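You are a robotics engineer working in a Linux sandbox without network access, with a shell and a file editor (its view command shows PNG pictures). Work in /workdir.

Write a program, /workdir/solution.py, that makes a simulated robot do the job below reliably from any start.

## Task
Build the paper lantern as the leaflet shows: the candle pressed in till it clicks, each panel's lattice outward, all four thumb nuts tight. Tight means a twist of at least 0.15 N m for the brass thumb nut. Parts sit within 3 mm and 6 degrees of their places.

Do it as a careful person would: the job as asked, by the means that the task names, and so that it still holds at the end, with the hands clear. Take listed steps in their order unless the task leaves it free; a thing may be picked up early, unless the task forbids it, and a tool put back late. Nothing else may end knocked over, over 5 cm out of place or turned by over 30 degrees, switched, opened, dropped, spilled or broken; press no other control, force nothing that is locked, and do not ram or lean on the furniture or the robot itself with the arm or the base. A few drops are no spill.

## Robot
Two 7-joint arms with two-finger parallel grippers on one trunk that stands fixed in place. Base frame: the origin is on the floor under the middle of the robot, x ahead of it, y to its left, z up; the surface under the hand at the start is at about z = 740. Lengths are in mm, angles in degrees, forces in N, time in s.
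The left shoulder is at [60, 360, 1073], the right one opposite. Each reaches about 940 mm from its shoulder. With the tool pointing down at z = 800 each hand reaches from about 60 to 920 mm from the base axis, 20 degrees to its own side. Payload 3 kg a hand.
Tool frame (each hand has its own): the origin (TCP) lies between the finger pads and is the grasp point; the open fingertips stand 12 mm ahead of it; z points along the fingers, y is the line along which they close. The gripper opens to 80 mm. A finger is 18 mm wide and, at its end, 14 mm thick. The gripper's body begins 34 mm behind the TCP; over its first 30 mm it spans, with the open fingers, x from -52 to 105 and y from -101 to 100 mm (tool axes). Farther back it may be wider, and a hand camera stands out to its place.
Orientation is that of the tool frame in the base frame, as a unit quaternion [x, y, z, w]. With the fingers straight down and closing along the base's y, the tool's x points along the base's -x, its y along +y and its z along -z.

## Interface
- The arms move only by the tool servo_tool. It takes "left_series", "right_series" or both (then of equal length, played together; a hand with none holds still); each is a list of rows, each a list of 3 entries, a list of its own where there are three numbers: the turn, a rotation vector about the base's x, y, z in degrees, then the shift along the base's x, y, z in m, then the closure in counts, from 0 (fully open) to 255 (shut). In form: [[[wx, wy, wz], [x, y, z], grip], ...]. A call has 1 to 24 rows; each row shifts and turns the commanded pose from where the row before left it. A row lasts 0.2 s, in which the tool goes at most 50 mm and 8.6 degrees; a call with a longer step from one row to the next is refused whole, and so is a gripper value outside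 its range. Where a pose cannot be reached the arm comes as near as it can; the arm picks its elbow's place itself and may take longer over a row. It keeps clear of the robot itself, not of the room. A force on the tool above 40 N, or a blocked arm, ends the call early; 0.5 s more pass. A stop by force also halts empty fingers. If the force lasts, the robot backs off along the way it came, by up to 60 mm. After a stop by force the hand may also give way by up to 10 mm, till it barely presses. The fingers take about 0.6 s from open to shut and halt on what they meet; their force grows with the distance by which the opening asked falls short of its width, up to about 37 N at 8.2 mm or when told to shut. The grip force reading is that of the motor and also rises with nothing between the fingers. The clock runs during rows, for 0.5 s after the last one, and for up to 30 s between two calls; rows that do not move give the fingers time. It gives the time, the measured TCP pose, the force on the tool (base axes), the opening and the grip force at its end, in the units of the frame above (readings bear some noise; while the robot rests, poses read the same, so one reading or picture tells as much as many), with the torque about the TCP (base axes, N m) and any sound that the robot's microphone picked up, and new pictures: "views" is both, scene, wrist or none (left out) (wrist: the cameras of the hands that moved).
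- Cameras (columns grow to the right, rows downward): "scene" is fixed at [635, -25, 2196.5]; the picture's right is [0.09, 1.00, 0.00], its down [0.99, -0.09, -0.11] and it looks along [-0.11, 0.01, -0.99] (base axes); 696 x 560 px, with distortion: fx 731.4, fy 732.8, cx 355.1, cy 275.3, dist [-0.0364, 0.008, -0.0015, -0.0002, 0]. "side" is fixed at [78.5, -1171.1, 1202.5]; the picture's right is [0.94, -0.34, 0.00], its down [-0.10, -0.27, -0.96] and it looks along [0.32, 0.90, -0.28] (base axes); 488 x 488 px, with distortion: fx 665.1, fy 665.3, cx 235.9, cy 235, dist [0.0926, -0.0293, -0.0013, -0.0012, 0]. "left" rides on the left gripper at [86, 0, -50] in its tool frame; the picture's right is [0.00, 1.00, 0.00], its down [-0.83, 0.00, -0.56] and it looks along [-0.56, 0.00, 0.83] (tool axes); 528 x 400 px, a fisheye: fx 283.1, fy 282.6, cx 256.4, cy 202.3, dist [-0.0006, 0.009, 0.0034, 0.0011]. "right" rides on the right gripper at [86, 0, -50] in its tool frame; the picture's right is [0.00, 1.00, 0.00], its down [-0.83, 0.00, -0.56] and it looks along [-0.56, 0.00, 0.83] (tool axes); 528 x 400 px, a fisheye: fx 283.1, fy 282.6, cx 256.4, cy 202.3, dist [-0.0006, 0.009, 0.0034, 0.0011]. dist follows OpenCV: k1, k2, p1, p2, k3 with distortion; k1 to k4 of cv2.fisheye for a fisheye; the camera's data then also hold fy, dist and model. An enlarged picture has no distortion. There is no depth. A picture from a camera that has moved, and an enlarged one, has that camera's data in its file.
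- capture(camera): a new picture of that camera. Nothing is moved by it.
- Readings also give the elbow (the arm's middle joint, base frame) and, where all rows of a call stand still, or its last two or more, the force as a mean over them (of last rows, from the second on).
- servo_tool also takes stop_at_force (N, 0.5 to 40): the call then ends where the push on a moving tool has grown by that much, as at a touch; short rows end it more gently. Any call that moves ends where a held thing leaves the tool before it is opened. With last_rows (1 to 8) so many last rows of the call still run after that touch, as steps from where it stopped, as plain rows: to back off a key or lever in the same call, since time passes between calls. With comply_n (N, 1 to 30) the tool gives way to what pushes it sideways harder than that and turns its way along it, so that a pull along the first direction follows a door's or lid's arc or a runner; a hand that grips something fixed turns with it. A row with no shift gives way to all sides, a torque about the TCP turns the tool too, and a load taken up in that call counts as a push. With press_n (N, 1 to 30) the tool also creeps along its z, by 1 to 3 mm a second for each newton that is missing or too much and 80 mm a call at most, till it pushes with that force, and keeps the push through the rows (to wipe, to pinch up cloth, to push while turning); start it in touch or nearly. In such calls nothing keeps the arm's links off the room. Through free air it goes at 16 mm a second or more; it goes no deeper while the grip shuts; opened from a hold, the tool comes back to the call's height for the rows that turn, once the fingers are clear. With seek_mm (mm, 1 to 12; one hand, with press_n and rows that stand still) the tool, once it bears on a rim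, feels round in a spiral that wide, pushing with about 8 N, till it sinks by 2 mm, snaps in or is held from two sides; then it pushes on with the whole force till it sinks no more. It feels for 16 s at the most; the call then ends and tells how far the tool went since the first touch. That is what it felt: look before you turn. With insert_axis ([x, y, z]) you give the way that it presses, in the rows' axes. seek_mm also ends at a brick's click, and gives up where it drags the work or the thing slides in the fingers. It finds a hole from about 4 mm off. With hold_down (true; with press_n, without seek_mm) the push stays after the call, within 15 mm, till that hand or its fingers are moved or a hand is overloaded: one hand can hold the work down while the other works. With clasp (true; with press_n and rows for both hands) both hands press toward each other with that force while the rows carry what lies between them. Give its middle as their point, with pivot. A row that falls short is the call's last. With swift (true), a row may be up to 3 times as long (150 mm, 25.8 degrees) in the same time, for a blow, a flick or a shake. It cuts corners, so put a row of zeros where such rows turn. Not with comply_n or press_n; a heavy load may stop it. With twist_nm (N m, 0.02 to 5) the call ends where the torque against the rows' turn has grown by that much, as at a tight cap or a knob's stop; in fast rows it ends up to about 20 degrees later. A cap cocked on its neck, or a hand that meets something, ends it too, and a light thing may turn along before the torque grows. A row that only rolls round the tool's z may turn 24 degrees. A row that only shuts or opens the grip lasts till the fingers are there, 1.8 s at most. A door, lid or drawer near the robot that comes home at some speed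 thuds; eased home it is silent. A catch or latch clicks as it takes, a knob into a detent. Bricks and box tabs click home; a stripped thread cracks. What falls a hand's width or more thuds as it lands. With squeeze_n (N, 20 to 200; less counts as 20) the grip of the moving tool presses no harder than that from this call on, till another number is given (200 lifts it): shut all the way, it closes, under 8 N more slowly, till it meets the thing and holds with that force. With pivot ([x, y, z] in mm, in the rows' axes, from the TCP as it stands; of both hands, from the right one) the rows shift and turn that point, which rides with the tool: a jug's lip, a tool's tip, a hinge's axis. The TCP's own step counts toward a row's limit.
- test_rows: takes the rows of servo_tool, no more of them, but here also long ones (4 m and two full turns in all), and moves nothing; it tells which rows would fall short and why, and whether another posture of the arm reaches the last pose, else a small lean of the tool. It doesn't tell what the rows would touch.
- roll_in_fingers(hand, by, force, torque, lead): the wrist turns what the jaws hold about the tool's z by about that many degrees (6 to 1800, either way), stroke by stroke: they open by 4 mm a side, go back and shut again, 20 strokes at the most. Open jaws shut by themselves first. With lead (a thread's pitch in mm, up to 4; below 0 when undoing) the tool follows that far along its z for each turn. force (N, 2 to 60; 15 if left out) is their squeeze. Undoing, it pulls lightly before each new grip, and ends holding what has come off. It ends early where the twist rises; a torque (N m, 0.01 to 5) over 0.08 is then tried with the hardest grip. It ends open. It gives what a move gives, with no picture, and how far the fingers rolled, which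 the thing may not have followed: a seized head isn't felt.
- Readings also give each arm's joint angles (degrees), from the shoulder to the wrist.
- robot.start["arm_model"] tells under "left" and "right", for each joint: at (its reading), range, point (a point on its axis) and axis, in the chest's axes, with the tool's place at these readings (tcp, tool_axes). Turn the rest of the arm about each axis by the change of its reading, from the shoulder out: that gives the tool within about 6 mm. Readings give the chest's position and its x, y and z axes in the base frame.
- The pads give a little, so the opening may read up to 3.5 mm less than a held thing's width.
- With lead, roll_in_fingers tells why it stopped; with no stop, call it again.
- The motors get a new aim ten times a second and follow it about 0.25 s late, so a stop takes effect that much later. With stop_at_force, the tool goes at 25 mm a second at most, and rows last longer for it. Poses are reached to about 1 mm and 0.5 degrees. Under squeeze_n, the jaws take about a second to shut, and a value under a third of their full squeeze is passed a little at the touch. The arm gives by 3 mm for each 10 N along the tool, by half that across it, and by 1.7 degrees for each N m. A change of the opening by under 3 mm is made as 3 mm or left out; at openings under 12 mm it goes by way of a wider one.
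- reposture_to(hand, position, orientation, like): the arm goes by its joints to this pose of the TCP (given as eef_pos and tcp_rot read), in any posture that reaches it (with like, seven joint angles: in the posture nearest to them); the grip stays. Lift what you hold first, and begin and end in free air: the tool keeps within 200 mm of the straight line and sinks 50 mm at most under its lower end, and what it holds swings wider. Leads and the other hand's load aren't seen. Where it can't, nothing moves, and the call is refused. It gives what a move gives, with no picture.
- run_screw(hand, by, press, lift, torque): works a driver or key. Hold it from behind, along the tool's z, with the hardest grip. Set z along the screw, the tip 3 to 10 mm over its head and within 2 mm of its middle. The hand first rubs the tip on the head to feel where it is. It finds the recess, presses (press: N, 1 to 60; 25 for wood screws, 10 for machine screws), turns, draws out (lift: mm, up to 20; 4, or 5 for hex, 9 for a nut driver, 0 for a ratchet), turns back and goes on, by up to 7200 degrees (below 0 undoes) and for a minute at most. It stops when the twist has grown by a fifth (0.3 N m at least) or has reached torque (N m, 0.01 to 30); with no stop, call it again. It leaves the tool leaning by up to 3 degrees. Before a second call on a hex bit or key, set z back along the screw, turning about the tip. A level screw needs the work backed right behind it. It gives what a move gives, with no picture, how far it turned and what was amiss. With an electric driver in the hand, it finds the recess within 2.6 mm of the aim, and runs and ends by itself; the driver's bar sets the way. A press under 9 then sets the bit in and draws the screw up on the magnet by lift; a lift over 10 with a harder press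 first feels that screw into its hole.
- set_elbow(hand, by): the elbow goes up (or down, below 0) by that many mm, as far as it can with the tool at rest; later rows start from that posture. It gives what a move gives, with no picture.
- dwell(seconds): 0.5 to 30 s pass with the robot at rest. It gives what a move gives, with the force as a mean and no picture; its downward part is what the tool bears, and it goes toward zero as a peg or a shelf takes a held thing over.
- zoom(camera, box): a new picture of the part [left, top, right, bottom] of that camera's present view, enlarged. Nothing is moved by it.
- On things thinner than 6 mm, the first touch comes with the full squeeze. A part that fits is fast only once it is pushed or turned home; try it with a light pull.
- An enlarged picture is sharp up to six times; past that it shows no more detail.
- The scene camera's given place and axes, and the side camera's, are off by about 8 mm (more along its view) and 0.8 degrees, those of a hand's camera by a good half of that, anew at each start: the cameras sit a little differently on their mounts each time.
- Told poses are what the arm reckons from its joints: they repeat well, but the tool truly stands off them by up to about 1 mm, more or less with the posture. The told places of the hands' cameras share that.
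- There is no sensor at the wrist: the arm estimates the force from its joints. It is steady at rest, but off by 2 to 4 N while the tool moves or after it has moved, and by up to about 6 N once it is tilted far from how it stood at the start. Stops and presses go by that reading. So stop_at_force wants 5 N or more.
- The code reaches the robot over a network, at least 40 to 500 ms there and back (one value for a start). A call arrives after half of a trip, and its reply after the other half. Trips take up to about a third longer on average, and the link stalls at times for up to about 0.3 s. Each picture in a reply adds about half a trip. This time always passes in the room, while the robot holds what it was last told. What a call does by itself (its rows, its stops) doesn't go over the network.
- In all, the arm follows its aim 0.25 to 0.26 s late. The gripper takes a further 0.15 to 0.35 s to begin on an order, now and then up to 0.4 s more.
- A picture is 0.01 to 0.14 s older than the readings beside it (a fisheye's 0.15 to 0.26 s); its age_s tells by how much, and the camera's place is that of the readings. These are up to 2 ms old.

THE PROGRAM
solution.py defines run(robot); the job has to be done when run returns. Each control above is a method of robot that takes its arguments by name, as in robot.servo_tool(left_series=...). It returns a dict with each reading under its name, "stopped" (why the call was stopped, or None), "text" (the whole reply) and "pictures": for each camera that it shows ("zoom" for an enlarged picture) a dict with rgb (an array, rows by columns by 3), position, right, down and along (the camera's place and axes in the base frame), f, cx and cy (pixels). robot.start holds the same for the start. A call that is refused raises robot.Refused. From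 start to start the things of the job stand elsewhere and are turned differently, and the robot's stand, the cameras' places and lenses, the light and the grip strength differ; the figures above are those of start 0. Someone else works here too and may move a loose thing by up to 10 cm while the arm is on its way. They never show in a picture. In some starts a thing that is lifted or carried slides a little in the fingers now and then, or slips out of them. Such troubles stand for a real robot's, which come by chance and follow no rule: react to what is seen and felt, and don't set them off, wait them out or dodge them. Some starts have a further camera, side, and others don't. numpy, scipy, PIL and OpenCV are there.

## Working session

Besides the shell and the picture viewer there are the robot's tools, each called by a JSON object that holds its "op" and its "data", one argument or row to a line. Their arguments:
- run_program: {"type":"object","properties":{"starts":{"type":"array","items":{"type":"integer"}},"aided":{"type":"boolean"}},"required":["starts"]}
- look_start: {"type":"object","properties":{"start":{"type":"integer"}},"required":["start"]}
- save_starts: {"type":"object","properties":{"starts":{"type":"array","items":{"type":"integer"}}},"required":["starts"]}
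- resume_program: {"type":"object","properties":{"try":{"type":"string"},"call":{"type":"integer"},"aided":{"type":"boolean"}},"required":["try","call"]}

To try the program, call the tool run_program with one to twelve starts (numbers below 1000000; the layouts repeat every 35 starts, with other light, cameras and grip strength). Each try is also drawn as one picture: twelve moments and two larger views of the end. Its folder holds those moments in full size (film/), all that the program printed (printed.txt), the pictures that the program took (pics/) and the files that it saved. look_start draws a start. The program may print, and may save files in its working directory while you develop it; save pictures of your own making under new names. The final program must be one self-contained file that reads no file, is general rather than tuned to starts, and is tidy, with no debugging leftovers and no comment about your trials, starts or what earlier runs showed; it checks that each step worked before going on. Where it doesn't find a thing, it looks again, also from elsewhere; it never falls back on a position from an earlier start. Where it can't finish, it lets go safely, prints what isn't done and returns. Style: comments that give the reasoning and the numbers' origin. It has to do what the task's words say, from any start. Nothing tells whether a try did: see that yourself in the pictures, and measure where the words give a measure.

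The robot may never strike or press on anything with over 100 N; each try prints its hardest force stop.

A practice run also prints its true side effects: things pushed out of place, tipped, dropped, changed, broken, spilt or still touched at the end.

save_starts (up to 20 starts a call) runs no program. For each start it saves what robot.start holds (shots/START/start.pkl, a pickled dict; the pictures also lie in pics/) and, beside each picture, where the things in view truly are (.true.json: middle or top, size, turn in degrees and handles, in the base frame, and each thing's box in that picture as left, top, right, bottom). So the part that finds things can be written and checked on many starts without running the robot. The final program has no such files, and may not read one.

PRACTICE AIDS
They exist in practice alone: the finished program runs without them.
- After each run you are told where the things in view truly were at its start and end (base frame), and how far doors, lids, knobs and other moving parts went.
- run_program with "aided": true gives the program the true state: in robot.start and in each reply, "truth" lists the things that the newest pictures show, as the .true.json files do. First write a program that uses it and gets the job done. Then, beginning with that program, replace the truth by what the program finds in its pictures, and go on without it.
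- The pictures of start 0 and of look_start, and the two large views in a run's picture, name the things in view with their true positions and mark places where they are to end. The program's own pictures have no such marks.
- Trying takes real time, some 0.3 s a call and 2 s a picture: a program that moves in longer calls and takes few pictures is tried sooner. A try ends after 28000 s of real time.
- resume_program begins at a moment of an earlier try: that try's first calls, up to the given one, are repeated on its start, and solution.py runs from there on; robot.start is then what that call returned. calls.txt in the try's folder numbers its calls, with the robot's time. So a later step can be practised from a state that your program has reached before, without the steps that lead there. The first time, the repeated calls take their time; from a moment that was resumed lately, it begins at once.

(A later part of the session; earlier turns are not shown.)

```bash
cd /workdir && cat src/g_job.py
```

```text
# ---------------------------------------------------------------------------------------------
# Taking a part and setting it down
# ---------------------------------------------------------------------------------------------

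# Over its grip, where the hand stops to measure a part. A large one is checked again from close by.
HOVER = {"base": 150, "candle": 70, "post": 60, "panel": 60, "frame": 120, "nut": 70}
# How a part may lie in the fingers other than planned, along and about the tool's axes.
IN_HAND = {"base": (1.5, 0.5, 1, 1, 1, 3), "candle": (2, 0.4, 2, 0.5, 3, 0.5), "post": (2, 0.4, 1.5, 0.3, 2, 0.3),
           "panel": (0.7, 0.7, 0.3, 0.4, 0.5, 0.1), "frame": (1, 1, 1, 1, 1, 1), "nut": (1.5, 0.5, 1.5, 0, 0, 0)}
# With no more than this left to go, a part is in and may be let go.
# A nut that has caught its thread has some 5 mm to go, one on the stud's tip 7.
NEARLY_HOME = {"candle": 3, "post": 7, "panel": 20, "frame": 5, "nut": 6}
# Where a part is tried when it doesn't go in at the measured place.
NUDGES = [(0, 0), (0, 0), (1, 0), (-1, 0), (0, 1), (0, -1)]


class NoWay(Setback):
    """No grip takes a part from where it is to where it belongs."""


class Lost(Setback):
    """A part has left the fingers."""


class Regrip(Setback):
    """A part lies in the fingers so that it had better be put back and taken anew."""


class GiveUp(Exception):
    """The job cannot be finished."""


class Fitter(Bench):
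    def __init__(self, robot):
        super().__init__(robot)
        self.work_spot, self.way_made = None, False
        self.grip = self.origin = None   # of the part that was taken last
        self.tried = []

    def vacant(self, kind, places, holder):
        """Seats at those of these places in the holder that no other such part takes up."""
        seats = [Seat(place, holder) for place in places]
        return lambda arm, thing: [seat for seat in seats if all(
            distance(seat.pose, other.pose) > 30 for other in self.of_kind(kind) if other.holder is holder and other is not thing)]

    def plan(self, things, choices, seats):
        """The best arm, thing, grip and seat. seats: gives the seats for an arm and a thing."""
        plans = []
        for thing in things:
            obstacles = self.obstacles(thing)
            for arm in self.arms:
                if np.linalg.norm(thing.pose[:2, 3] - arm.shoulder[:2]) < 950:
                    plans += [(*plan, arm, thing)
                              for plan in plans_for(arm, thing, choices, seats(arm, thing), obstacles, self.tried)]
        for _, grip, seat, arm, thing in sorted(plans, key=lambda plan: plan[0])[:12]:
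            start, end, kind = thing.pose @ grip.place, seat.pose @ grip.place, thing.kind
            lifted, lined_up = raised(start, self.lift(thing)), raised(end, seat.heights(kind)[0])
            coming = route(arm, arm.aim, arm.pulled_in(raised(start, HOVER[kind])), grip.opening, self.obstacles())
            going = route(arm, lifted, lined_up, grip.width, self.obstacles(thing), thing, grip.place)
            if coming and going and self.use(arm).would_follow(coming, [start], going, [raised(end, -4)]):
                return arm, thing, grip, seat
        raise NoWay(f"no grip takes the {things[0].kind} to its place")

    def lift(self, thing):
        """How far a part has to rise to be free of what it stands in."""
        return LINE_UP[thing.kind][0] if thing.sits_in(self.base) else 25

    def inspect(self, arm, thing):
        """Measures a part from where the hand is; tells whether it is there."""
        view = arm.zoom(thing.corners(), 14)
        if not self.measure([view], thing):
            return False
        if thing.kind == "post" and thing.holder:
            turn = groove_turn([view], thing, self.things)
            if turn is None:
                turn = self.look_over(arm, thing, groove_turn, [(turn, 1000, 86) for turn in (0, -90, 80)])
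            thing.turn_round(turn)
        return True

    def look_over(self, arm, thing, judge, lookouts):
        """Looks at a part from one place after another till the views tell which way round it is."""
        views = []
        for lookout in lookouts:
            self.go(arm, arm.lookout(thing.middle(), *lookout))
            views = views * (thing.kind == "post") + [arm.zoom(thing.corners(), 14)]   # a post shows two faces at a time
            if not self.measure(views[-1:], thing):
                self.find_again(arm, thing)
                views = []
            turn = judge(views, thing, self.things)
            if turn is not None:
                return turn
        raise Setback(f"the views don't tell which way round the {thing.kind} is")

    def approach(self, things, choices, seats):
        """Brings a hand over one of the things, till the picture from there agrees with the plan."""
        measured, unseen = None, []
        for _ in range(6):
            arm, thing, grip, seat = self.plan(things, choices, seats)
            kind, planned = thing.kind, thing.pose
            arm.open_to(grip.opening)
            hover = arm.pulled_in(raised(planned @ grip.place, HOVER[kind]))
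            if np.linalg.norm(hover[:3, 3] - arm.aim[:3, 3]) > 10 or np.abs(turn_between(hover, arm.aim)).max() > 8:
                self.go(arm, hover)
            elif measured is thing:
                return arm, thing, grip, seat
            if not self.inspect(arm, thing):
                unseen.append(thing)
                if unseen.count(thing) == 3 and kind != "base":
                    self.miss(thing)
                    break
                self.find_again(arm, thing)
                if kind == "candle":   # its wick has to be looked for anew
                    raise Setback("the candle has been moved")
                continue
            measured = thing
            if distance(planned, thing.pose) < 2 and np.abs(turn_between(planned, thing.pose)).max() < 5:
                return arm, thing, grip, seat
        raise Setback(f"the {kind} doesn't stay where it is seen")

    def grasp(self, arm, thing, grip):
        """Shuts the fingers on a part; gives the way out. One that leans is approached and drawn
        along its own lean, or it would drag its stand."""
        kind, target = thing.kind, thing.pose @ grip.place
        axis = thing.pose[:3, 2] if thing.holder else unit((0, 0, 1) - target[2, 1] * target[:3, 1])
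        arm.steer_to(pose(*22 * axis) @ target, tolerance=0.7)
        if HOVER[kind] > 100 and not self.measure([arm.zoom(thing.corners())], thing, 3, 0.3):
            raise Setback(f"the {kind} is no longer where it was measured")
        if arm.feel_along(target[:3, 3] - arm.hand.pose[:3, 3], 8, 8):
            raise Setback(f"the fingers met something on their way to the {kind}")
        arm.open_to(0, squeeze_n=25 if kind == "candle" else 200)   # wax is spared the full grip
        if abs(arm.opening - grip.width) > 3.5:
            arm.open_to(grip.opening)
            raise Setback(f"the fingers closed to {arm.opening} mm, not on the {kind}")
        return axis

    def take(self, things, choices, seats):
        """Picks one of the things up; gives the arm, the thing and its seat."""
        arm, thing, grip, seat = self.approach(things, choices, seats)
        target, height = thing.pose @ grip.place, self.lift(thing)
        self.tried.append((arm, thing, grip))
        axis = self.grasp(arm, thing, grip)
        self.grip, self.origin = grip, Seat(thing.home if thing.holder else thing.place, thing.holder)
        thing.aloft, thing.seats = False, [near for near in (seat, self.origin) if near.holder]
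        # The pads centre the part between them and square it; along them it stays as it stood.
        offset = apply(inverse(target), arm.hand.pose[:3, 3]) * [1, 0, 1]
        thing.holder, thing.place = arm.hand, pose(*-offset) @ inverse(grip.place)
        gripped_at = arm.aim
        arm.travel(line(gripped_at, pose(*height * axis) @ gripped_at, 8))
        middle = thing.middle()
        if thing.kind != "panel" and not (self.gauge_load(arm, thing) and middle[2] - thing.middle()[2] < 5):
            self.check_hold(arm)
            arm.feel_along(gripped_at[:3, 3] - arm.aim[:3, 3], 6)
            self.release(arm, thing, self.origin)
            raise Setback(f"the {thing.kind} did not lie in the fingers as it should")
        return arm, thing, seat

    def aimed(self, seat):
        """The seat, shifted and turned with the posts around it, which have play in their sockets."""
        tops = np.array([apply(post.place, (0, 0, POST_LENGTH))[:2] for post in self.posts_at(seat)])
        if not len(tops):
            return seat.pose
        places = PITCH * np.sign(tops)
        a, b = places - places.mean(0), tops - tops.mean(0)
        turn = np.degrees(np.arctan2((a[:, 0] * b[:, 1] - a[:, 1] * b[:, 0]).sum(), (a * b).sum()))
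        return self.base.pose @ pose(*(tops - places).mean(0)) @ turned(seat.place, turn)

    def posts_at(self, seat):
        return [post for post in self.of_kind("post")
                if post.holder is seat.holder is self.base and distance(post.pose, seat.pose) < 95]

    def look_across(self, arm, nut, sight):
        """One view hardly tells how far off a stud is, and the nut has to meet it within 1.5 mm.
        This is a second, from a quarter turn round; the nut has moved since, so it is masked."""
        start = arm.aim
        aside = min((turned(start, turn) for turn in (90, -90)), key=lambda T: abs(arm.wrist_turn(T) + 45))
        arm.travel(line(start, aside))
        view = arm.zoom(sight)
        view.screens.append(Thing("hand", nut.pose, solids=[drum(HAND, 18, (-1, 4)), drum(HAND, 27, (3, 18.5))]))
        arm.travel(line(aside, start))
        return view

    def find_stud(self, views, post, frame):
        """A stud has 1.5 mm of play in the frame's hole, and bright streaks that pass for edges,
        so it is tried all round. Puts the post's model right under it."""
        hole = min((frame.pose @ pose(PITCH * i, PITCH * j) for i, j in CORNERS), key=lambda T: distance(T, post.pose))
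        best = (0.0, post.pose)
        for offset in [(0, 0), *1.2 * np.array(CORNERS)]:
            stud = Thing("stud", pose(*hole[:2, 3] + offset, post.pose[2, 3], yaw_of(post.pose)))
            share = fit(views, [(stud, (0.7, 0.7, 0, 0, 0, 0))], self.others(post), 2)[0]
            best = max(best, (share, stud.pose), key=lambda entry: entry[0])
        post.pose = best[1]
        return best[0] > SEEN

    def line_up(self, arm, thing, seat):
        """Measures the held part and its seat in the same picture, so that the camera's errors
        cancel; tells for each of the two whether it is seen."""
        kind, holder, posts = thing.kind, seat.holder, self.posts_at(seat)
        # A panel shows badly here, and so does what the camera sees level, in shade against the
        # room: these have been gauged before.
        gauged = kind == "panel" or (arm.aim @ MOUNT)[2, 2] > -0.35
        if kind == "panel" and posts:
            sight = np.concatenate([apply(post.pose, [(14 * i, 14 * j, z) for i, j in CORNERS for z in (100, STUD_TOP)])
                                    for post in posts])
        else:
            sight = np.r_[thing.corners(), apply(seat.pose, [(28 * i, 28 * j, 0) for i, j in CORNERS])]
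        views = [self.look_across(arm, thing, sight)] if kind == "nut" else []
        views.append(arm.zoom(sight))
        if kind == "post" and not gauged:
            self.gauge(views, arm, thing)
        loose = posts + [frame for frame in self.of_kind("frame") if frame.holder is holder and frame is not thing]
        before = [(part, part.place) for part in (thing, holder, *loose)]
        for part in (holder, *loose):
            part.settle()
        unknowns = [(holder, (2, 2, 2 if len(views) > 1 else 0.4, 0, 0, 1))] + [(part, PLAY[part.kind]) for part in loose]
        if not gauged:
            unknowns.append((thing, IN_HAND[kind], arm.hand.pose))
        parts = [thing, *self.group(holder)]
        shares = dict(zip(parts, fit(views, unknowns, self.things, 4, parts)))
        held = shares[thing] > SEEN or (gauged and kind != "panel")
        there = max(shares[part] for part in posts or [holder]) > SEEN
        if kind == "nut":
            there = shares[loose[-1]] > 0.45 and self.find_stud(views, *loose)
        holder.settle()
        for part, place in before:
            if not (held if part is thing else there):
                part.place = place
        return held, there

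    def gauge(self, views, arm, thing):
        """Fits a part to how it lies in the fingers, where it may have turned or slid down; gives
        the share of its edges that the views show, or 0 if that is too little."""
        start, best = thing.pose, (0.0, thing.pose)
        wide = np.maximum(IN_HAND[thing.kind], (4, 0, 4, 0, 4 * (thing.kind != "nut"), 0))
        tries = [(0, IN_HAND[thing.kind], 3), (0, wide, 12)]
        for slide, freedom, span in tries + [(slide, wide, 5) for slide in (7, 14, 21) if thing.kind in SLIDERS]:
            thing.pose = raised(start, -slide)
            share = fit(views, [(thing, freedom, arm.hand.pose)], self.things, span)[0]
            if share > max(SEEN, best[0] + 0.04):
                best = share, thing.pose
            if best[0] > (0.96 if thing.kind in SLIDERS else 0.85):
                break
        thing.pose = best[1]
        return best[0]

    def gauge_load(self, arm, thing):
        """Takes the pictures for that. A panel is tried both ways round as well."""
        views = [arm.zoom(np.r_[thing.corners(), thing.corners() - (0, 0, 18 * (thing.kind in SLIDERS))])]
        if thing.kind != "panel":
            return self.gauge(views, arm, thing)
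        end = 54 * np.sign(apply(inverse(thing.pose), views[0].camera[:3, 3])[0])   # its lower edge is seen end on
        views.append(arm.zoom(apply(thing.pose, [(end, -6, -18), (end, 6, -18), (end, 0, 60), (1.1 * end, 0, 0)])))
        share, place = self.gauge(views, arm, thing), thing.place
        if share < 0.92:
            thing.place = place @ pose(yaw=180)
            if self.gauge(views, arm, thing) > share + 0.12:
                self.origin.turn_round(180)
                raise Regrip("the panel's lattice is on its other face")
            thing.place = place
        return share

    def show_to_camera(self, arm, thing, seat):
        """Gauges a part against the bare table, where it shows well."""
        over, obstacles = raised(seat.pose @ inverse(thing.place), 190), self.obstacles(thing)
        if thing.kind == "panel":
            seen = apply(thing.place, [(x, y, z) for x in (-60, 60) for y in (-12, 12) for z in (0, 40, 80)])
            seen = seen[seen[:, 0] > seen[:, 0].mean()]   # the camera's end of it
        else:
            over = tool(*over[:2, 3], CLEAR_HEIGHT + 60, tool_yaw(over), -20)
            seen = apply(inverse(arm.hand.pose), thing.corners())

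        def merit(T):
            clear = arm.reaches(T) and min(room(arm, T, arm.opening, obstacles),
                                           load_room(thing, T @ thing.place, obstacles)) > 15
            return self.backdrop(T, seen, self.table, self.others(thing)) + 2 * clear - (distance(T, over) + distance(T, arm.aim)) / 4000

        self.go(arm, max((pose(x, y) @ over for x in range(-180, 181, 60) for y in range(-180, 181, 60)), key=merit))
        if not self.gauge_load(arm, thing):
            raise Setback(f"the {thing.kind} is not seen in the fingers")

    def lower(self, arm, thing, seat, nudge, again):
        """One go at setting the held part into its seat; tells whether it is in."""
        kind, heights = thing.kind, seat.heights(thing.kind)
        if kind == "panel" or (again and (seat.pose @ inverse(thing.place) @ MOUNT)[2, 2] > -0.35):
            self.show_to_camera(arm, thing, seat)
        target = seat.pose @ inverse(thing.place)
        self.go(arm, raised(target, heights[0]))
        for height in heights:
            if height != heights[0] and arm.sink_to(raised(target, height), 6) > 3:
                break
            if seat.holder is not None:
                held, there = self.line_up(arm, thing, seat)
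                if not (held and there):
                    arm.travel(line(arm.aim, raised(arm.aim, heights[0] - height), 8))
                    if not there:
                        self.find_again(arm, seat.holder)
                    elif kind != "panel" and not self.gauge_load(arm, thing):
                        raise Setback(f"the {kind} is not seen in the fingers")
                    return False
            target = self.aimed(seat) @ pose(*nudge) @ inverse(thing.place)
            arm.steer_to(raised(target, height), thing.place[:3, 3], 0.35 if seat.holder and height == heights[-1] else 1.2)
        else:
            if self.push_home(arm, thing, seat, target) and arm.reply["stopped"] and self.holds(arm):
                return True
        self.check_hold(arm)
        blocked = "forearm" in (arm.reply["stopped"] or "")
        arm.travel(line(arm.aim, raised(arm.aim, target[2, 3] + heights[0] - arm.hand.pose[2, 3]), 8))
        if blocked:
            raise Regrip(f"the {arm.name} forearm has no room at the {kind}'s place")
        return False

    def push_home(self, arm, thing, seat, target):
        """Lowers a part that has been lined up till it bears; tells whether it is in its seat then."""
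        kind = thing.kind

        def left(force=6):
            return arm.sink_to(raised(target, -5), force) - 5

        gap = left()
        if not seat.in_lantern:
            return gap < 6
        if kind == "candle" and gap > NEARLY_HOME[kind] and not arm.clicked:
            left(16)   # if it has only slid in the fingers, this clicks it in
        elif kind == "nut" and NEARLY_HOME[kind] < gap < 10:
            gap = self.feel_for_stud(arm, left)
        elif kind != "nut" and 4 < gap < LINE_UP[kind][-1] - 9:   # it has entered, but rubs
            gap = left(10)
        return arm.clicked if kind == "candle" and gap > NEARLY_HOME[kind] else gap < NEARLY_HOME[kind]

    def feel_for_stud(self, arm, left):
        """The nut may stand on the stud's tip, beside its hole. It is tried all round in steps so
        small that they do no harm if it has caught the thread after all."""
        start = arm.aim
        for step in ((1.5, 0), (-1.5, 0), (0, 1.5), (0, -1.5), (0, 0)):
            arm.travel([raised(arm.aim, 2.5), raised(start @ pose(*step), 2.5)])
            gap = left()
            if gap < NEARLY_HOME["nut"]:
                break
        return gap

    def holds(self, arm):
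        """A post that has slid may hang by its stud."""
        least = 2.5 if self.load(arm).kind == "post" else self.grip.width - 3.5
        return arm.opening > least and "left the tool" not in (arm.reply["stopped"] or "")

    def check_hold(self, arm):
        thing = self.load(arm)
        if thing is not None and not self.holds(arm):
            raise Lost(f"the {thing.kind} has slipped from the fingers")

    def put(self, arm, thing, seat):
        """Sets the held part into its seat, or else back where it came from."""
        for goal in (seat, self.origin):
            for count, nudge in enumerate(NUDGES):
                try:
                    done = self.lower(arm, thing, goal, nudge, count > 0)
                except Lost:
                    raise
                except Setback as setback:
                    self.check_hold(arm)
                    print("Setback:", setback)
                    self.rise_clear(arm)
                    if isinstance(setback, Regrip) and goal is not self.origin:
                        break
                    continue
                if done and goal is seat:
                    return
                if done:
                    self.release(arm, thing, goal)
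                    raise Setback(f"the {thing.kind} doesn't go into its place")
        raise GiveUp(f"the {thing.kind} goes neither into its place nor back")

    def release(self, arm, thing, seat):
        thing.sit(seat)
        arm.open_to(self.grip.opening)
        self.rise(arm, HOVER[thing.kind])

    def rise_clear(self, arm):
        """Straight up, till the hand and what it holds are over everything."""
        load = self.load(arm)
        lowest = arm.aim[2, 3] - 35 if load is None else load.corners()[:, 2].min()
        if lowest < CLEAR_HEIGHT - 5:
            self.rise(arm, CLEAR_HEIGHT - lowest)

    def rise(self, arm, height):
        arm.travel([arm.pulled_in(T) for T in line(arm.aim, raised(arm.aim, height), 15)])

    def carry(self, things, choices, seats):
        arm, thing, seat = self.take(things, choices, seats)
        self.put(arm, thing, seat)
        self.release(arm, thing, seat)
        return arm, thing, seat

    # ---- Making room

    def clearance(self, without):
        """From each cell to the table's edge or to the nearest clutter, low thing and tall thing."""
        gaps = {True: [], False: []}
        for thing in self.others(without):
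            gaps[bool(thing.corners()[:, 2].max() > TABLE + 50)].append(self.gap_to(thing))
        far = [np.full(GRID.shape[:2], 999.0)]
        return (ndimage.distance_transform_edt(self.table) * CELL,
                np.min(gaps[False] + far, 0), np.min(gaps[True] + far, 0))

    def free_spots(self, arm, thing):
        """Places on the table in easy reach and clear of the work spot, with their costs, from near to far."""
        edge, low, tall = self.clearance(thing)
        size = np.linalg.norm(np.ptp(thing.corners()[:, :2], axis=0)) / 2
        reach = np.linalg.norm(GRID - arm.shoulder[:2], axis=-1)
        fine = ((np.minimum(edge, low) > max(70, size + 15)) & (tall > 110) & (reach > 380) & (reach < 640)
                & ~cells_near(self.work_spot[:2, 3], 240))
        costs = np.where(fine, np.linalg.norm(GRID - thing.pose[:2, 3], axis=-1) / 300 + 60 / (1 + low) + 200 / (1 + tall), np.inf)
        while costs.min() < np.inf:
            cell = np.unravel_index(costs.argmin(), costs.shape)
            yield pose(*GRID[cell], TABLE), costs[cell]
            costs[cells_near(GRID[cell], 70)] = np.inf

    def free_seats(self, arm, thing, next_grips):
        """Places where one of these grips has room; a fallen part is to lie there as it does now."""
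        obstacles, seats = self.obstacles(thing), []
        rests = [pose(pitch=90) @ pose(yaw=yaw) for yaw in (0, 90, 180, 270)] + RESTING[thing.kind] * (thing.kind != "post")
        model = Thing(thing.kind, max(rests, key=lambda T: T[2, :3] @ thing.pose[2, :3]))
        model.settle()
        rest = pose(*-model.middle()[:2], -TABLE) @ model.place
        for spot, cost in self.free_spots(arm, thing):
            if tilt_of(rest) == 0:
                places = [spot @ pose(yaw=yaw_of(thing.pose) + arm.heading(spot) - arm.heading(thing.pose)) @ rest]
            else:
                places = [spot @ pose(yaw=arm.heading(spot) + turn) @ rest for turn in (-90, 0, 90, 180)]
            seats += [Seat(place, cost=cost) for place in places
                      if any(column_room(arm, place @ grip.place, grip.opening, obstacles) > 1.5 for grip in next_grips)]
            if len(seats) >= 6:
                break
        return seats

    def tilted_seats(self, arm, thing):
        return [TiltedSeat(spot @ tool(0, 0, 0, arm.heading(spot) + turn, lean), cost=cost)
                for spot, cost in islice(self.free_spots(arm, thing), 5) for turn in range(0, 360, 45) for lean in TIPPING]

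    @contextmanager
    def at_full_stretch(self):
        """What is out of easy reach is fetched with the arm all but straight."""
        for arm in self.arms:
            arm.longest = FULL_STRETCH
        try:
            yield
        finally:
            for arm in self.arms:
                arm.longest = EASY_STRETCH

    def move_aside(self, things, next_grips=None):
        """Takes one of these parts, which all lie alike, to where it can be taken with one of these
        grips, or else with one for fitting it."""
        thing = things[0]
        fallen = thing.kind == "nut" and tilt_of(thing.pose) > 45
        choices = grips_as_it_lies(thing, both_ways(15, 30)) if fallen else ANY_GRIPS[thing.kind]
        seats = partial(self.free_seats, next_grips=next_grips or GRIPS[thing.kind])
        try:
            self.carry(things, choices, seats)
        except NoWay:
            with self.at_full_stretch():
                self.carry(things, choices, seats)

    def tip_up(self, nut):
        """Turns a fallen nut by most of a quarter turn toward upright, and lets it drop the rest.
        One on its side has to be taken from its closed end for that."""
        choices = [grip for grip in grips_as_it_lies(nut, TIPPING) if tilt_of(nut.pose) > 135 or grip.place[2, 2] < 0]
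        try:
            self.carry([nut], choices, self.tilted_seats)
            self.miss(nut)
        except NoWay:
            self.move_aside([nut], choices)

    def access(self, thing):
        """The most room that any grip on the candle or a nut will have when its turn comes."""
        staying = ("post stand", "panel stand") + (("post", "panel", "frame") if thing.kind == "candle" else ())
        obstacles = self.surfaces([other for other in self.things if other.kind in staying])
        arm = self.nearest_arm(thing.pose)
        with self.at_full_stretch():
            return max(column_room(arm, thing.pose @ grip.place, grip.opening, obstacles) for grip in ANY_GRIPS[thing.kind])

    def make_way(self):
        """Where the post stand keeps the hands off a small part, it is slid aside by one of its
        posts: just once, and by less than the 50 mm that it may end out of place."""
        stand, = self.of_kind("post stand")
        cramped = [thing for thing in self.of_kind("candle") + self.of_kind("nut")
                   if distance(thing.pose, stand.pose) < 220 and self.access(thing) < 2]
        start, neighbours, best = stand.pose, self.obstacles(stand), (2, None)
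        for shift in [start[:3, :2] @ step for step in ((40, 0), (-40, 0), (0, 40), (0, -40))] if cramped else []:
            stand.pose = pose(*shift) @ start
            merit = min([load_room(stand, stand.pose, neighbours)] + [self.access(thing) for thing in cramped])
            best = max(best, (merit, shift), key=lambda entry: entry[0])
        stand.pose, shift = start, best[1]
        if shift is not None:
            def seats(arm, post):
                return [Seat(pose(*shift) @ post.pose)]

            _, post, *_ = self.approach(self.group(stand)[1:], GRIPS["post"], seats)
            # Pushed with a pad's face, the post cannot tip in the fingers.
            facing = [grip for grip in GRIPS["post"] if abs((post.pose @ grip.place)[:3, 1] @ shift) > 30]
            arm, post, grip, _ = self.approach([post], facing, seats)
            self.grasp(arm, post, grip)
            arm.move(pose(*shift) @ arm.aim, 4, stop_at_force=12)
            stand.pose = pose(*shift) @ stand.pose
            arm.open_to(grip.opening)
            self.way_made = True
            self.rise(arm, HOVER["post"])
            if not self.inspect(arm, post):
                self.find_again(arm, stand)
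        self.way_made = True

    def choose_work_spot(self, stuck):
        """Where both arms reach all corners of the lantern with upright tools and the hands have
        room beside the stands, near the base and with few small parts in the way. stuck: those
        that can't be moved yet."""
        gaps = [ndimage.distance_transform_edt(self.table) * CELL - 115, GRID[..., 0] - 420]
        gaps += [650 - np.linalg.norm(GRID - arm.shoulder[:2], axis=-1) for arm in self.arms]
        gaps += [self.gap_to(thing) - 170 for thing in self.things if thing.kind in ("post stand", "panel stand", "frame")]
        for nut in self.of_kind("nut"):   # to fetch a far one, the forearm has to lie low
            arm = self.nearest_arm(nut.pose)
            if distance(nut.pose, pose(*arm.shoulder)) > 840:
                gaps.append(np.abs((GRID - arm.shoulder[:2]) @ (arm.outward(nut.pose)[::-1] * [1, -1])) - 200)
        merit = np.minimum(np.min(gaps, 0), 10) - np.linalg.norm(GRID - self.base.pose[:2, 3], axis=-1) / 50
        for thing in self.of_kind("nut") + self.of_kind("candle"):
            gap = self.gap_to(thing)
            merit -= (gap < 120) * (1000 if thing in stuck else 8) + (gap < 170) * 8
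        spot = pose(*GRID[np.unravel_index(merit.argmax(), merit.shape)], TABLE)
        # The last joint lacks a sixth of a full turn. With the base square to the arm that brings
        # the panels, that gap falls between two sides of the lantern.
        heading = self.nearest_arm(self.of_kind("panel stand")[0].pose).heading(spot)
        yaw = yaw_of(self.base.pose)
        return spot @ pose(yaw=yaw + (heading - yaw + 45) % 90 - 45)
```

```bash
cd /workdir && cat src/i_lantern.py
```

```text
# ---------------------------------------------------------------------------------------------
# The leaflet's steps
# ---------------------------------------------------------------------------------------------

CANDLE_SEAT = 32.5   # the cup's floor, over the table
FRAME_SEAT = BASE_TOP + POST_LENGTH
NUT_SEAT = FRAME_SEAT + FRAME_THICKNESS
TIGHT = 0.15         # N m, as the task asks
ROLLED_TIGHT = 0.25  # where rolling is to stop


class Detour(Exception):
    """A part has been moved or turned to where it can be taken; the step begins anew."""


class Lantern(Scooper):
    def __init__(self, robot):
        super().__init__(robot)
        self.fitted = []
        self.panels_sorted = False

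    def loose(self, kind):
        return [thing for thing in self.of_kind(kind) if thing not in self.fitted]

    def fit_part(self, things, places):
        """Takes one of these parts to a vacant place; gives the arm, which still holds it, the part and its seat."""
        kind = things[0].kind
        try:
            arm, thing, seat = self.take(things, GRIPS[kind], self.vacant(kind, places, self.base))
        except NoWay:
            self.rearrange(things)
            raise Detour from None
        self.put(arm, thing, seat)
        return arm, thing, seat

    def rearrange(self, things):
        """Brings one of these parts a step nearer to where and how it can be taken for fitting."""
        kind = things[0].kind
        upright = [thing for thing in things if tilt_of(thing.pose) < 45]
        if kind == "nut" and not upright:
            self.tip_up(things[0])
        elif kind in ("nut", "candle", "frame"):
            self.move_aside(upright or things[:1])
        else:
            raise NoWay(f"no grip takes the {kind} to its place")

    def finish(self, arm, thing, seat):
        """Lets go. A picture, from here or else from another side, then has to show the part in its
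        seat, well within the task's 3 mm and 6 degrees. A nut goes where its stud leans."""
        self.release(arm, thing, seat)
        for turn in (None, -60, 40):
            if turn == 40:   # the lantern may have been shifted
                self.find_again(arm, self.base)
            if turn is not None:
                self.go(arm, arm.lookout(thing.middle(), turn, 1020, 120))
            if (self.inspect(arm, thing) and distance(thing.pose, seat.pose) < (5 if thing.kind == "nut" else 2.5)
                    and np.linalg.norm(turn_between(thing.pose, seat.pose)) < 5):
                self.fitted.append(thing)
                return
        self.miss(thing)
        raise Setback(f"the {thing.kind} is not seen in its place")

    def clear_work_spot(self, kinds, radius):
        """Moves such parts away that lie this near to it; gives one that can't be moved, if any."""
        for thing in self.things:
            if thing.kind in kinds and distance(thing.pose, self.work_spot) < radius + 20 * (thing.kind == "candle"):
                try:
                    self.move_aside([thing])
                except NoWay:
                    return thing
        return None

    def place_base(self):
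        """The base is carried to where there is room to build on it."""
        stuck = []
        while not stuck or stuck[-1] is not None:
            self.work_spot = self.choose_work_spot(stuck)
            stuck.append(self.clear_work_spot(("nut", "candle"), 125))
            if stuck[-1] in stuck[:-1]:
                raise Setback("there is no room for the lantern")
        arm, *_ = self.carry([self.base], GRIPS["base"], lambda arm, thing: [Seat(self.work_spot)])
        if not self.inspect(arm, self.base):
            self.find_again(arm, self.base)
        for arm in sorted(self.arms, key=lambda other: other is not arm):
            self.calibrate(self.use(arm))
        self.fitted.append(self.base)
        self.clear_work_spot(("nut",), 175)   # beside the finished lantern the hand would have no room

    def fit_candle(self):
        candle, = self.of_kind("candle")
        if tilt_of(candle.pose) > 45:
            arm = self.use(self.nearest_arm(candle.pose))
            # From right over its middle both ends are in sight; far away, the camera gets there
            # with the hand turned round.
            turns = (0, -90, 80) if distance(candle.pose, pose(*arm.shoulder)) < 700 else (-180, -140, -195)
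            turn = self.look_over(arm, candle, wick_turn, [(turn, 985, 0) for turn in turns])
            candle.pose = candle.pose @ pose(z=CANDLE_LENGTH / 2, roll=turn) @ pose(z=-CANDLE_LENGTH / 2)
        if candle.holder is None:
            arm, _, seat = self.fit_part([candle], [pose(z=CANDLE_SEAT, yaw=yaw) for yaw in ALL_ROUND])
            self.release(arm, candle, seat)
        self.press_candle(self.use(self.nearest_arm(candle.pose)), candle)

    def press_candle(self, arm, candle):
        """With the fingertips, which stay apart for the wick, harder each time till it clicks."""
        arm.open_to(10)
        self.go(arm, arm.lookout(candle.middle(), 0, TABLE + CANDLE_SEAT + CANDLE_LENGTH + 50))
        if not self.inspect(arm, candle):
            self.miss(candle)
            raise Setback("the candle is not seen in its cup")
        if not any(other.clicked for other in self.arms):
            top = apply(candle.pose, (0, 0, CANDLE_LENGTH))
            touch = tool(*top[:2], top[2] + 12, tool_yaw(arm.aim))
            arm.steer_to(raised(touch, 10), tolerance=1)
            for force, slow in ((18, 30), (26, 30), (34, 30), (34, 0)):
                if not arm.clicked:
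                    arm.sink_to(raised(touch, -16), force, slow)
            self.rise(arm, 50)
            if not arm.clicked:
                raise Setback("the candle did not click")
        self.fitted.append(candle)

    def stand_post_up(self, post):
        """Into any hole and any way round, from where it is then taken like the others."""
        stand, = self.of_kind("post stand")
        holes = self.vacant("post", [place @ pose(yaw=90 * k) for place in POST_HOLES for k in range(4)], stand)
        sockets = self.vacant("post", [pose(PITCH * i, PITCH * j, BASE_TOP, 90 * k) for i, j in CORNERS for k in range(4)], self.base)
        try:
            self.carry([post], UPRIGHTING, lambda *args: holes(*args) + sockets(*args))
        except NoWay:
            self.move_aside([post], UPRIGHTING)

    def standing(self, kind, stand_up):
        """The posts or panels that stand ready. One that has fallen is stood up first, as it may lie
        in the way. If it can't be got at, the others go before it, which may make room."""
        ready = [thing for thing in self.loose(kind) if thing.holder]
        for thing in self.loose(kind):
            if thing not in ready:
                try:
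                    stand_up(thing)
                except NoWay:
                    if ready:
                        continue
                    raise
                raise Detour
        return ready

    def fit_post(self):
        places = [pose(PITCH * i, PITCH * j, BASE_TOP, np.degrees(np.arctan2(-j, -i)) - 45) for i, j in CORNERS]
        self.finish(*self.fit_part(self.standing("post", self.stand_post_up), places))

    def sort_out_panels(self):
        """Sees which face of each panel bears the lattice, from before the stand."""
        panels = self.of_kind("panel")
        arm = self.use(self.nearest_arm(panels[0].holder.pose))
        self.go(arm, arm.lookout(panels[0].holder.middle(), 0, 1050, 240))
        view = arm.zoom(np.concatenate([panel.corners() for panel in panels]))
        seen = self.measure([view], panels[0].holder)
        # A view is judged with the poses that were measured in it.
        turns = [lattice_turn([view], panel, self.things) if seen else None for panel in panels]
        for panel, turn in zip(panels, turns):
            if turn is None:
                turn = self.look_over(arm, panel, lattice_turn, [(turn, 1020, 200) for turn in (-50, 50, -100)])
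            panel.turn_round(turn)
        self.panels_sorted = True

    def fit_panel(self):
        if not self.panels_sorted:
            self.sort_out_panels()
        places = [pose(yaw=90 * k) @ pose(0, -PITCH, BASE_TOP) for k in range(4)]
        self.finish(*self.fit_part(self.standing("panel", self.stand_panel_up), places))

    def fit_frame(self):
        self.finish(*self.fit_part(self.loose("frame"), [pose(z=FRAME_SEAT, yaw=90 * k) for k in range(4)]))

    def fit_nut(self):
        """A nut that has caught its thread is never lifted again: it would pull the post out."""
        if not self.loose("nut"):
            self.overview = self.look_around()
            self.add(Thing("nut", pose(z=TABLE)))
        nut = next((nut for nut in self.loose("nut") if nut.holder is self.base), None)
        if nut is None:
            places = [pose(PITCH * i, PITCH * j, NUT_SEAT, yaw) for i, j in CORNERS for yaw in (0, 120, 240)]
            arm, nut, seat = self.fit_part(self.loose("nut"), places)
            nut.sit(seat)
        else:
            arm, seat = self.use(self.nearest_arm(nut.pose)), Seat(nut.home, self.base)
            over = tool(*nut.pose[:2, 3], TABLE + NUT_SEAT + 40, arm.heading(nut.pose))
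            arm.open_to(40)
            self.go(arm, over)
            arm.sink_to(raised(over, -20), 6)
        self.tighten(arm, nut)
        self.finish(arm, nut, seat)

    def tighten(self, arm, nut):
        """The nut stands five turns over the frame, and the fingers slip a little as they roll it.
        Rolling doesn't feel a nut that is tight already, so the twist is measured whenever it may be."""
        for turns in range(2, 16, 2):
            stopped = arm.roll(720, ROLLED_TIGHT)
            if "nothing" in stopped:
                self.miss(nut)
                raise Lost("the nut has left its stud")
            self.centre_on(arm, nut, max(6.5 - turns, 0))
            if (stopped or turns >= 6) and self.bears_twist(arm, nut):
                return
        raise Setback("the nut doesn't get tight")

    def centre_on(self, arm, nut, height):
        """The hand drifts as it rolls, may shift the lantern, and may end half a turn round. This
        brings it back over the nut, which should be about that high over the frame, down to where
        the nut will end, and to where the last joint has room for a stroke."""
        frame, = self.of_kind("frame")
        nut.place = raised(pose(*nut.place[:2, 3], NUT_SEAT), height)
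        start = self.base.place, nut.place
        unknowns = [(self.base, (1.5, 1.5, 0, 0, 0, 0.3)), (nut, (1, 1, 2, 0, 0, 0))]
        if fit([arm.zoom(nut.corners(), 30)], unknowns, self.things, 5, [nut, frame])[0] < SEEN:
            self.base.place, nut.place = start
        target = tool(*nut.pose[:2, 3], TABLE + NUT_SEAT + 16, arm.heading(nut.pose) + 40 - 45 * arm.side)
        arm.open_to(self.grip.opening)
        arm.travel(arm.across(arm.aim, target, np.zeros(2)))
        arm.steer_to(target, tolerance=0.6)

    def bears_twist(self, arm, nut):
        """Turns the nut on with the hardest grip, under which the pads slip at about 0.3 N m. The
        joints' own friction is taken out by the same turn in the air. A loose nut reads 0.05 N m
        or less; in between, it is tried again."""
        for count in range(4):
            if count:
                self.centre_on(arm, nut, 0)
            in_air = arm.twist_in_steps(7)
            arm.open_to(0, squeeze_n=200)
            twist = arm.twist_in_steps(11) - in_air
            arm.open_to(self.grip.opening)
            if not 0.06 < twist < TIGHT:
                break
        return twist >= TIGHT

    def build(self):
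        self.attempt(self.survey, lambda: self.surveyed, 3)
        self.attempt(self.make_way, lambda: self.way_made, 4)
        for kind, count, step in (("base", 1, self.place_base), ("candle", 1, self.fit_candle),
                                  ("post", 4, self.fit_post), ("panel", 4, self.fit_panel),
                                  ("frame", 1, self.fit_frame), ("nut", 4, self.fit_nut)):
            self.attempt(step, lambda: self.count(kind) == count, 3 * count + 6)

    def count(self, kind):
        return sum(thing.kind == kind for thing in self.fitted)

    def attempt(self, step, done, tries):
        while not done():
            if tries <= 0:
                raise GiveUp("a step failed again and again")
            try:
                self.free_hands()
                step()
            except Detour:
                tries -= 0.25
            except (Setback, self.robot.Refused) as setback:
                print("Setback:", setback)
                tries -= 1

    def free_hands(self):
        """After a setback: finds what has been dropped, puts back what is held, and rises clear."""
        for arm in self.arms:
            thing = self.load(arm)
            if thing is not None and not self.holds(arm):
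                self.miss(thing)
                arm.open_to(self.grip.opening)
            elif thing is not None:
                self.rise_clear(arm)
                self.put(arm, thing, self.origin)
                self.release(arm, thing, self.origin)
            elif arm.closure == 255:
                arm.open_to(min(arm.opening + 14, 80))
            self.rise_clear(arm)
            if arm.wound_up():
                self.park(arm)
        for thing in self.missing():
            if not self.look_for(thing):
                raise GiveUp(f"the {thing.kind} that has fallen is not to be seen")

    def let_go(self, arm):
        """What is still held is lowered onto a free patch of the table and left there."""
        thing = self.load(arm)
        if thing is not None and self.holds(arm):
            self.rise_clear(arm)
            edge, low, tall = self.clearance(thing)
            reach = np.linalg.norm(GRID - arm.shoulder[:2], axis=-1)
            merit = np.min([edge, low, tall - 40, reach - 300, 750 - reach], 0)
            self.go(arm, pose(*GRID[np.unravel_index(merit.argmax(), merit.shape)] - thing.middle()[:2]) @ arm.aim)
            arm.sink_to(raised(arm.aim, TABLE - 5 - thing.corners()[:, 2].min()), 6)
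            arm.open_to(self.grip.opening)
        if thing is not None:
            thing.hand_to(None)

    def leave(self):
        for arm in self.arms:
            try:
                self.let_go(arm)
                self.rise_clear(arm)
                self.park(arm)
            except (Setback, self.robot.Refused) as setback:
                print("Setback:", setback)

    def report(self):
        missing = [f"{count - self.count(kind)} of {count} {name}" for kind, count, name in
                   (("candle", 1, "candle"), ("post", 4, "posts"), ("panel", 4, "panels"), ("frame", 1, "top frame"),
                    ("nut", 4, "thumb nuts")) if self.count(kind) < count]
        print("Not done, left to fit: " + ", ".join(missing) if missing else "The lantern is built.")


def run(robot):
    lantern = Lantern(robot)
    try:
        lantern.build()
    except (GiveUp, Setback, robot.Refused) as reason:
        print("Giving up:", reason)
    lantern.leave()
    lantern.report()
```

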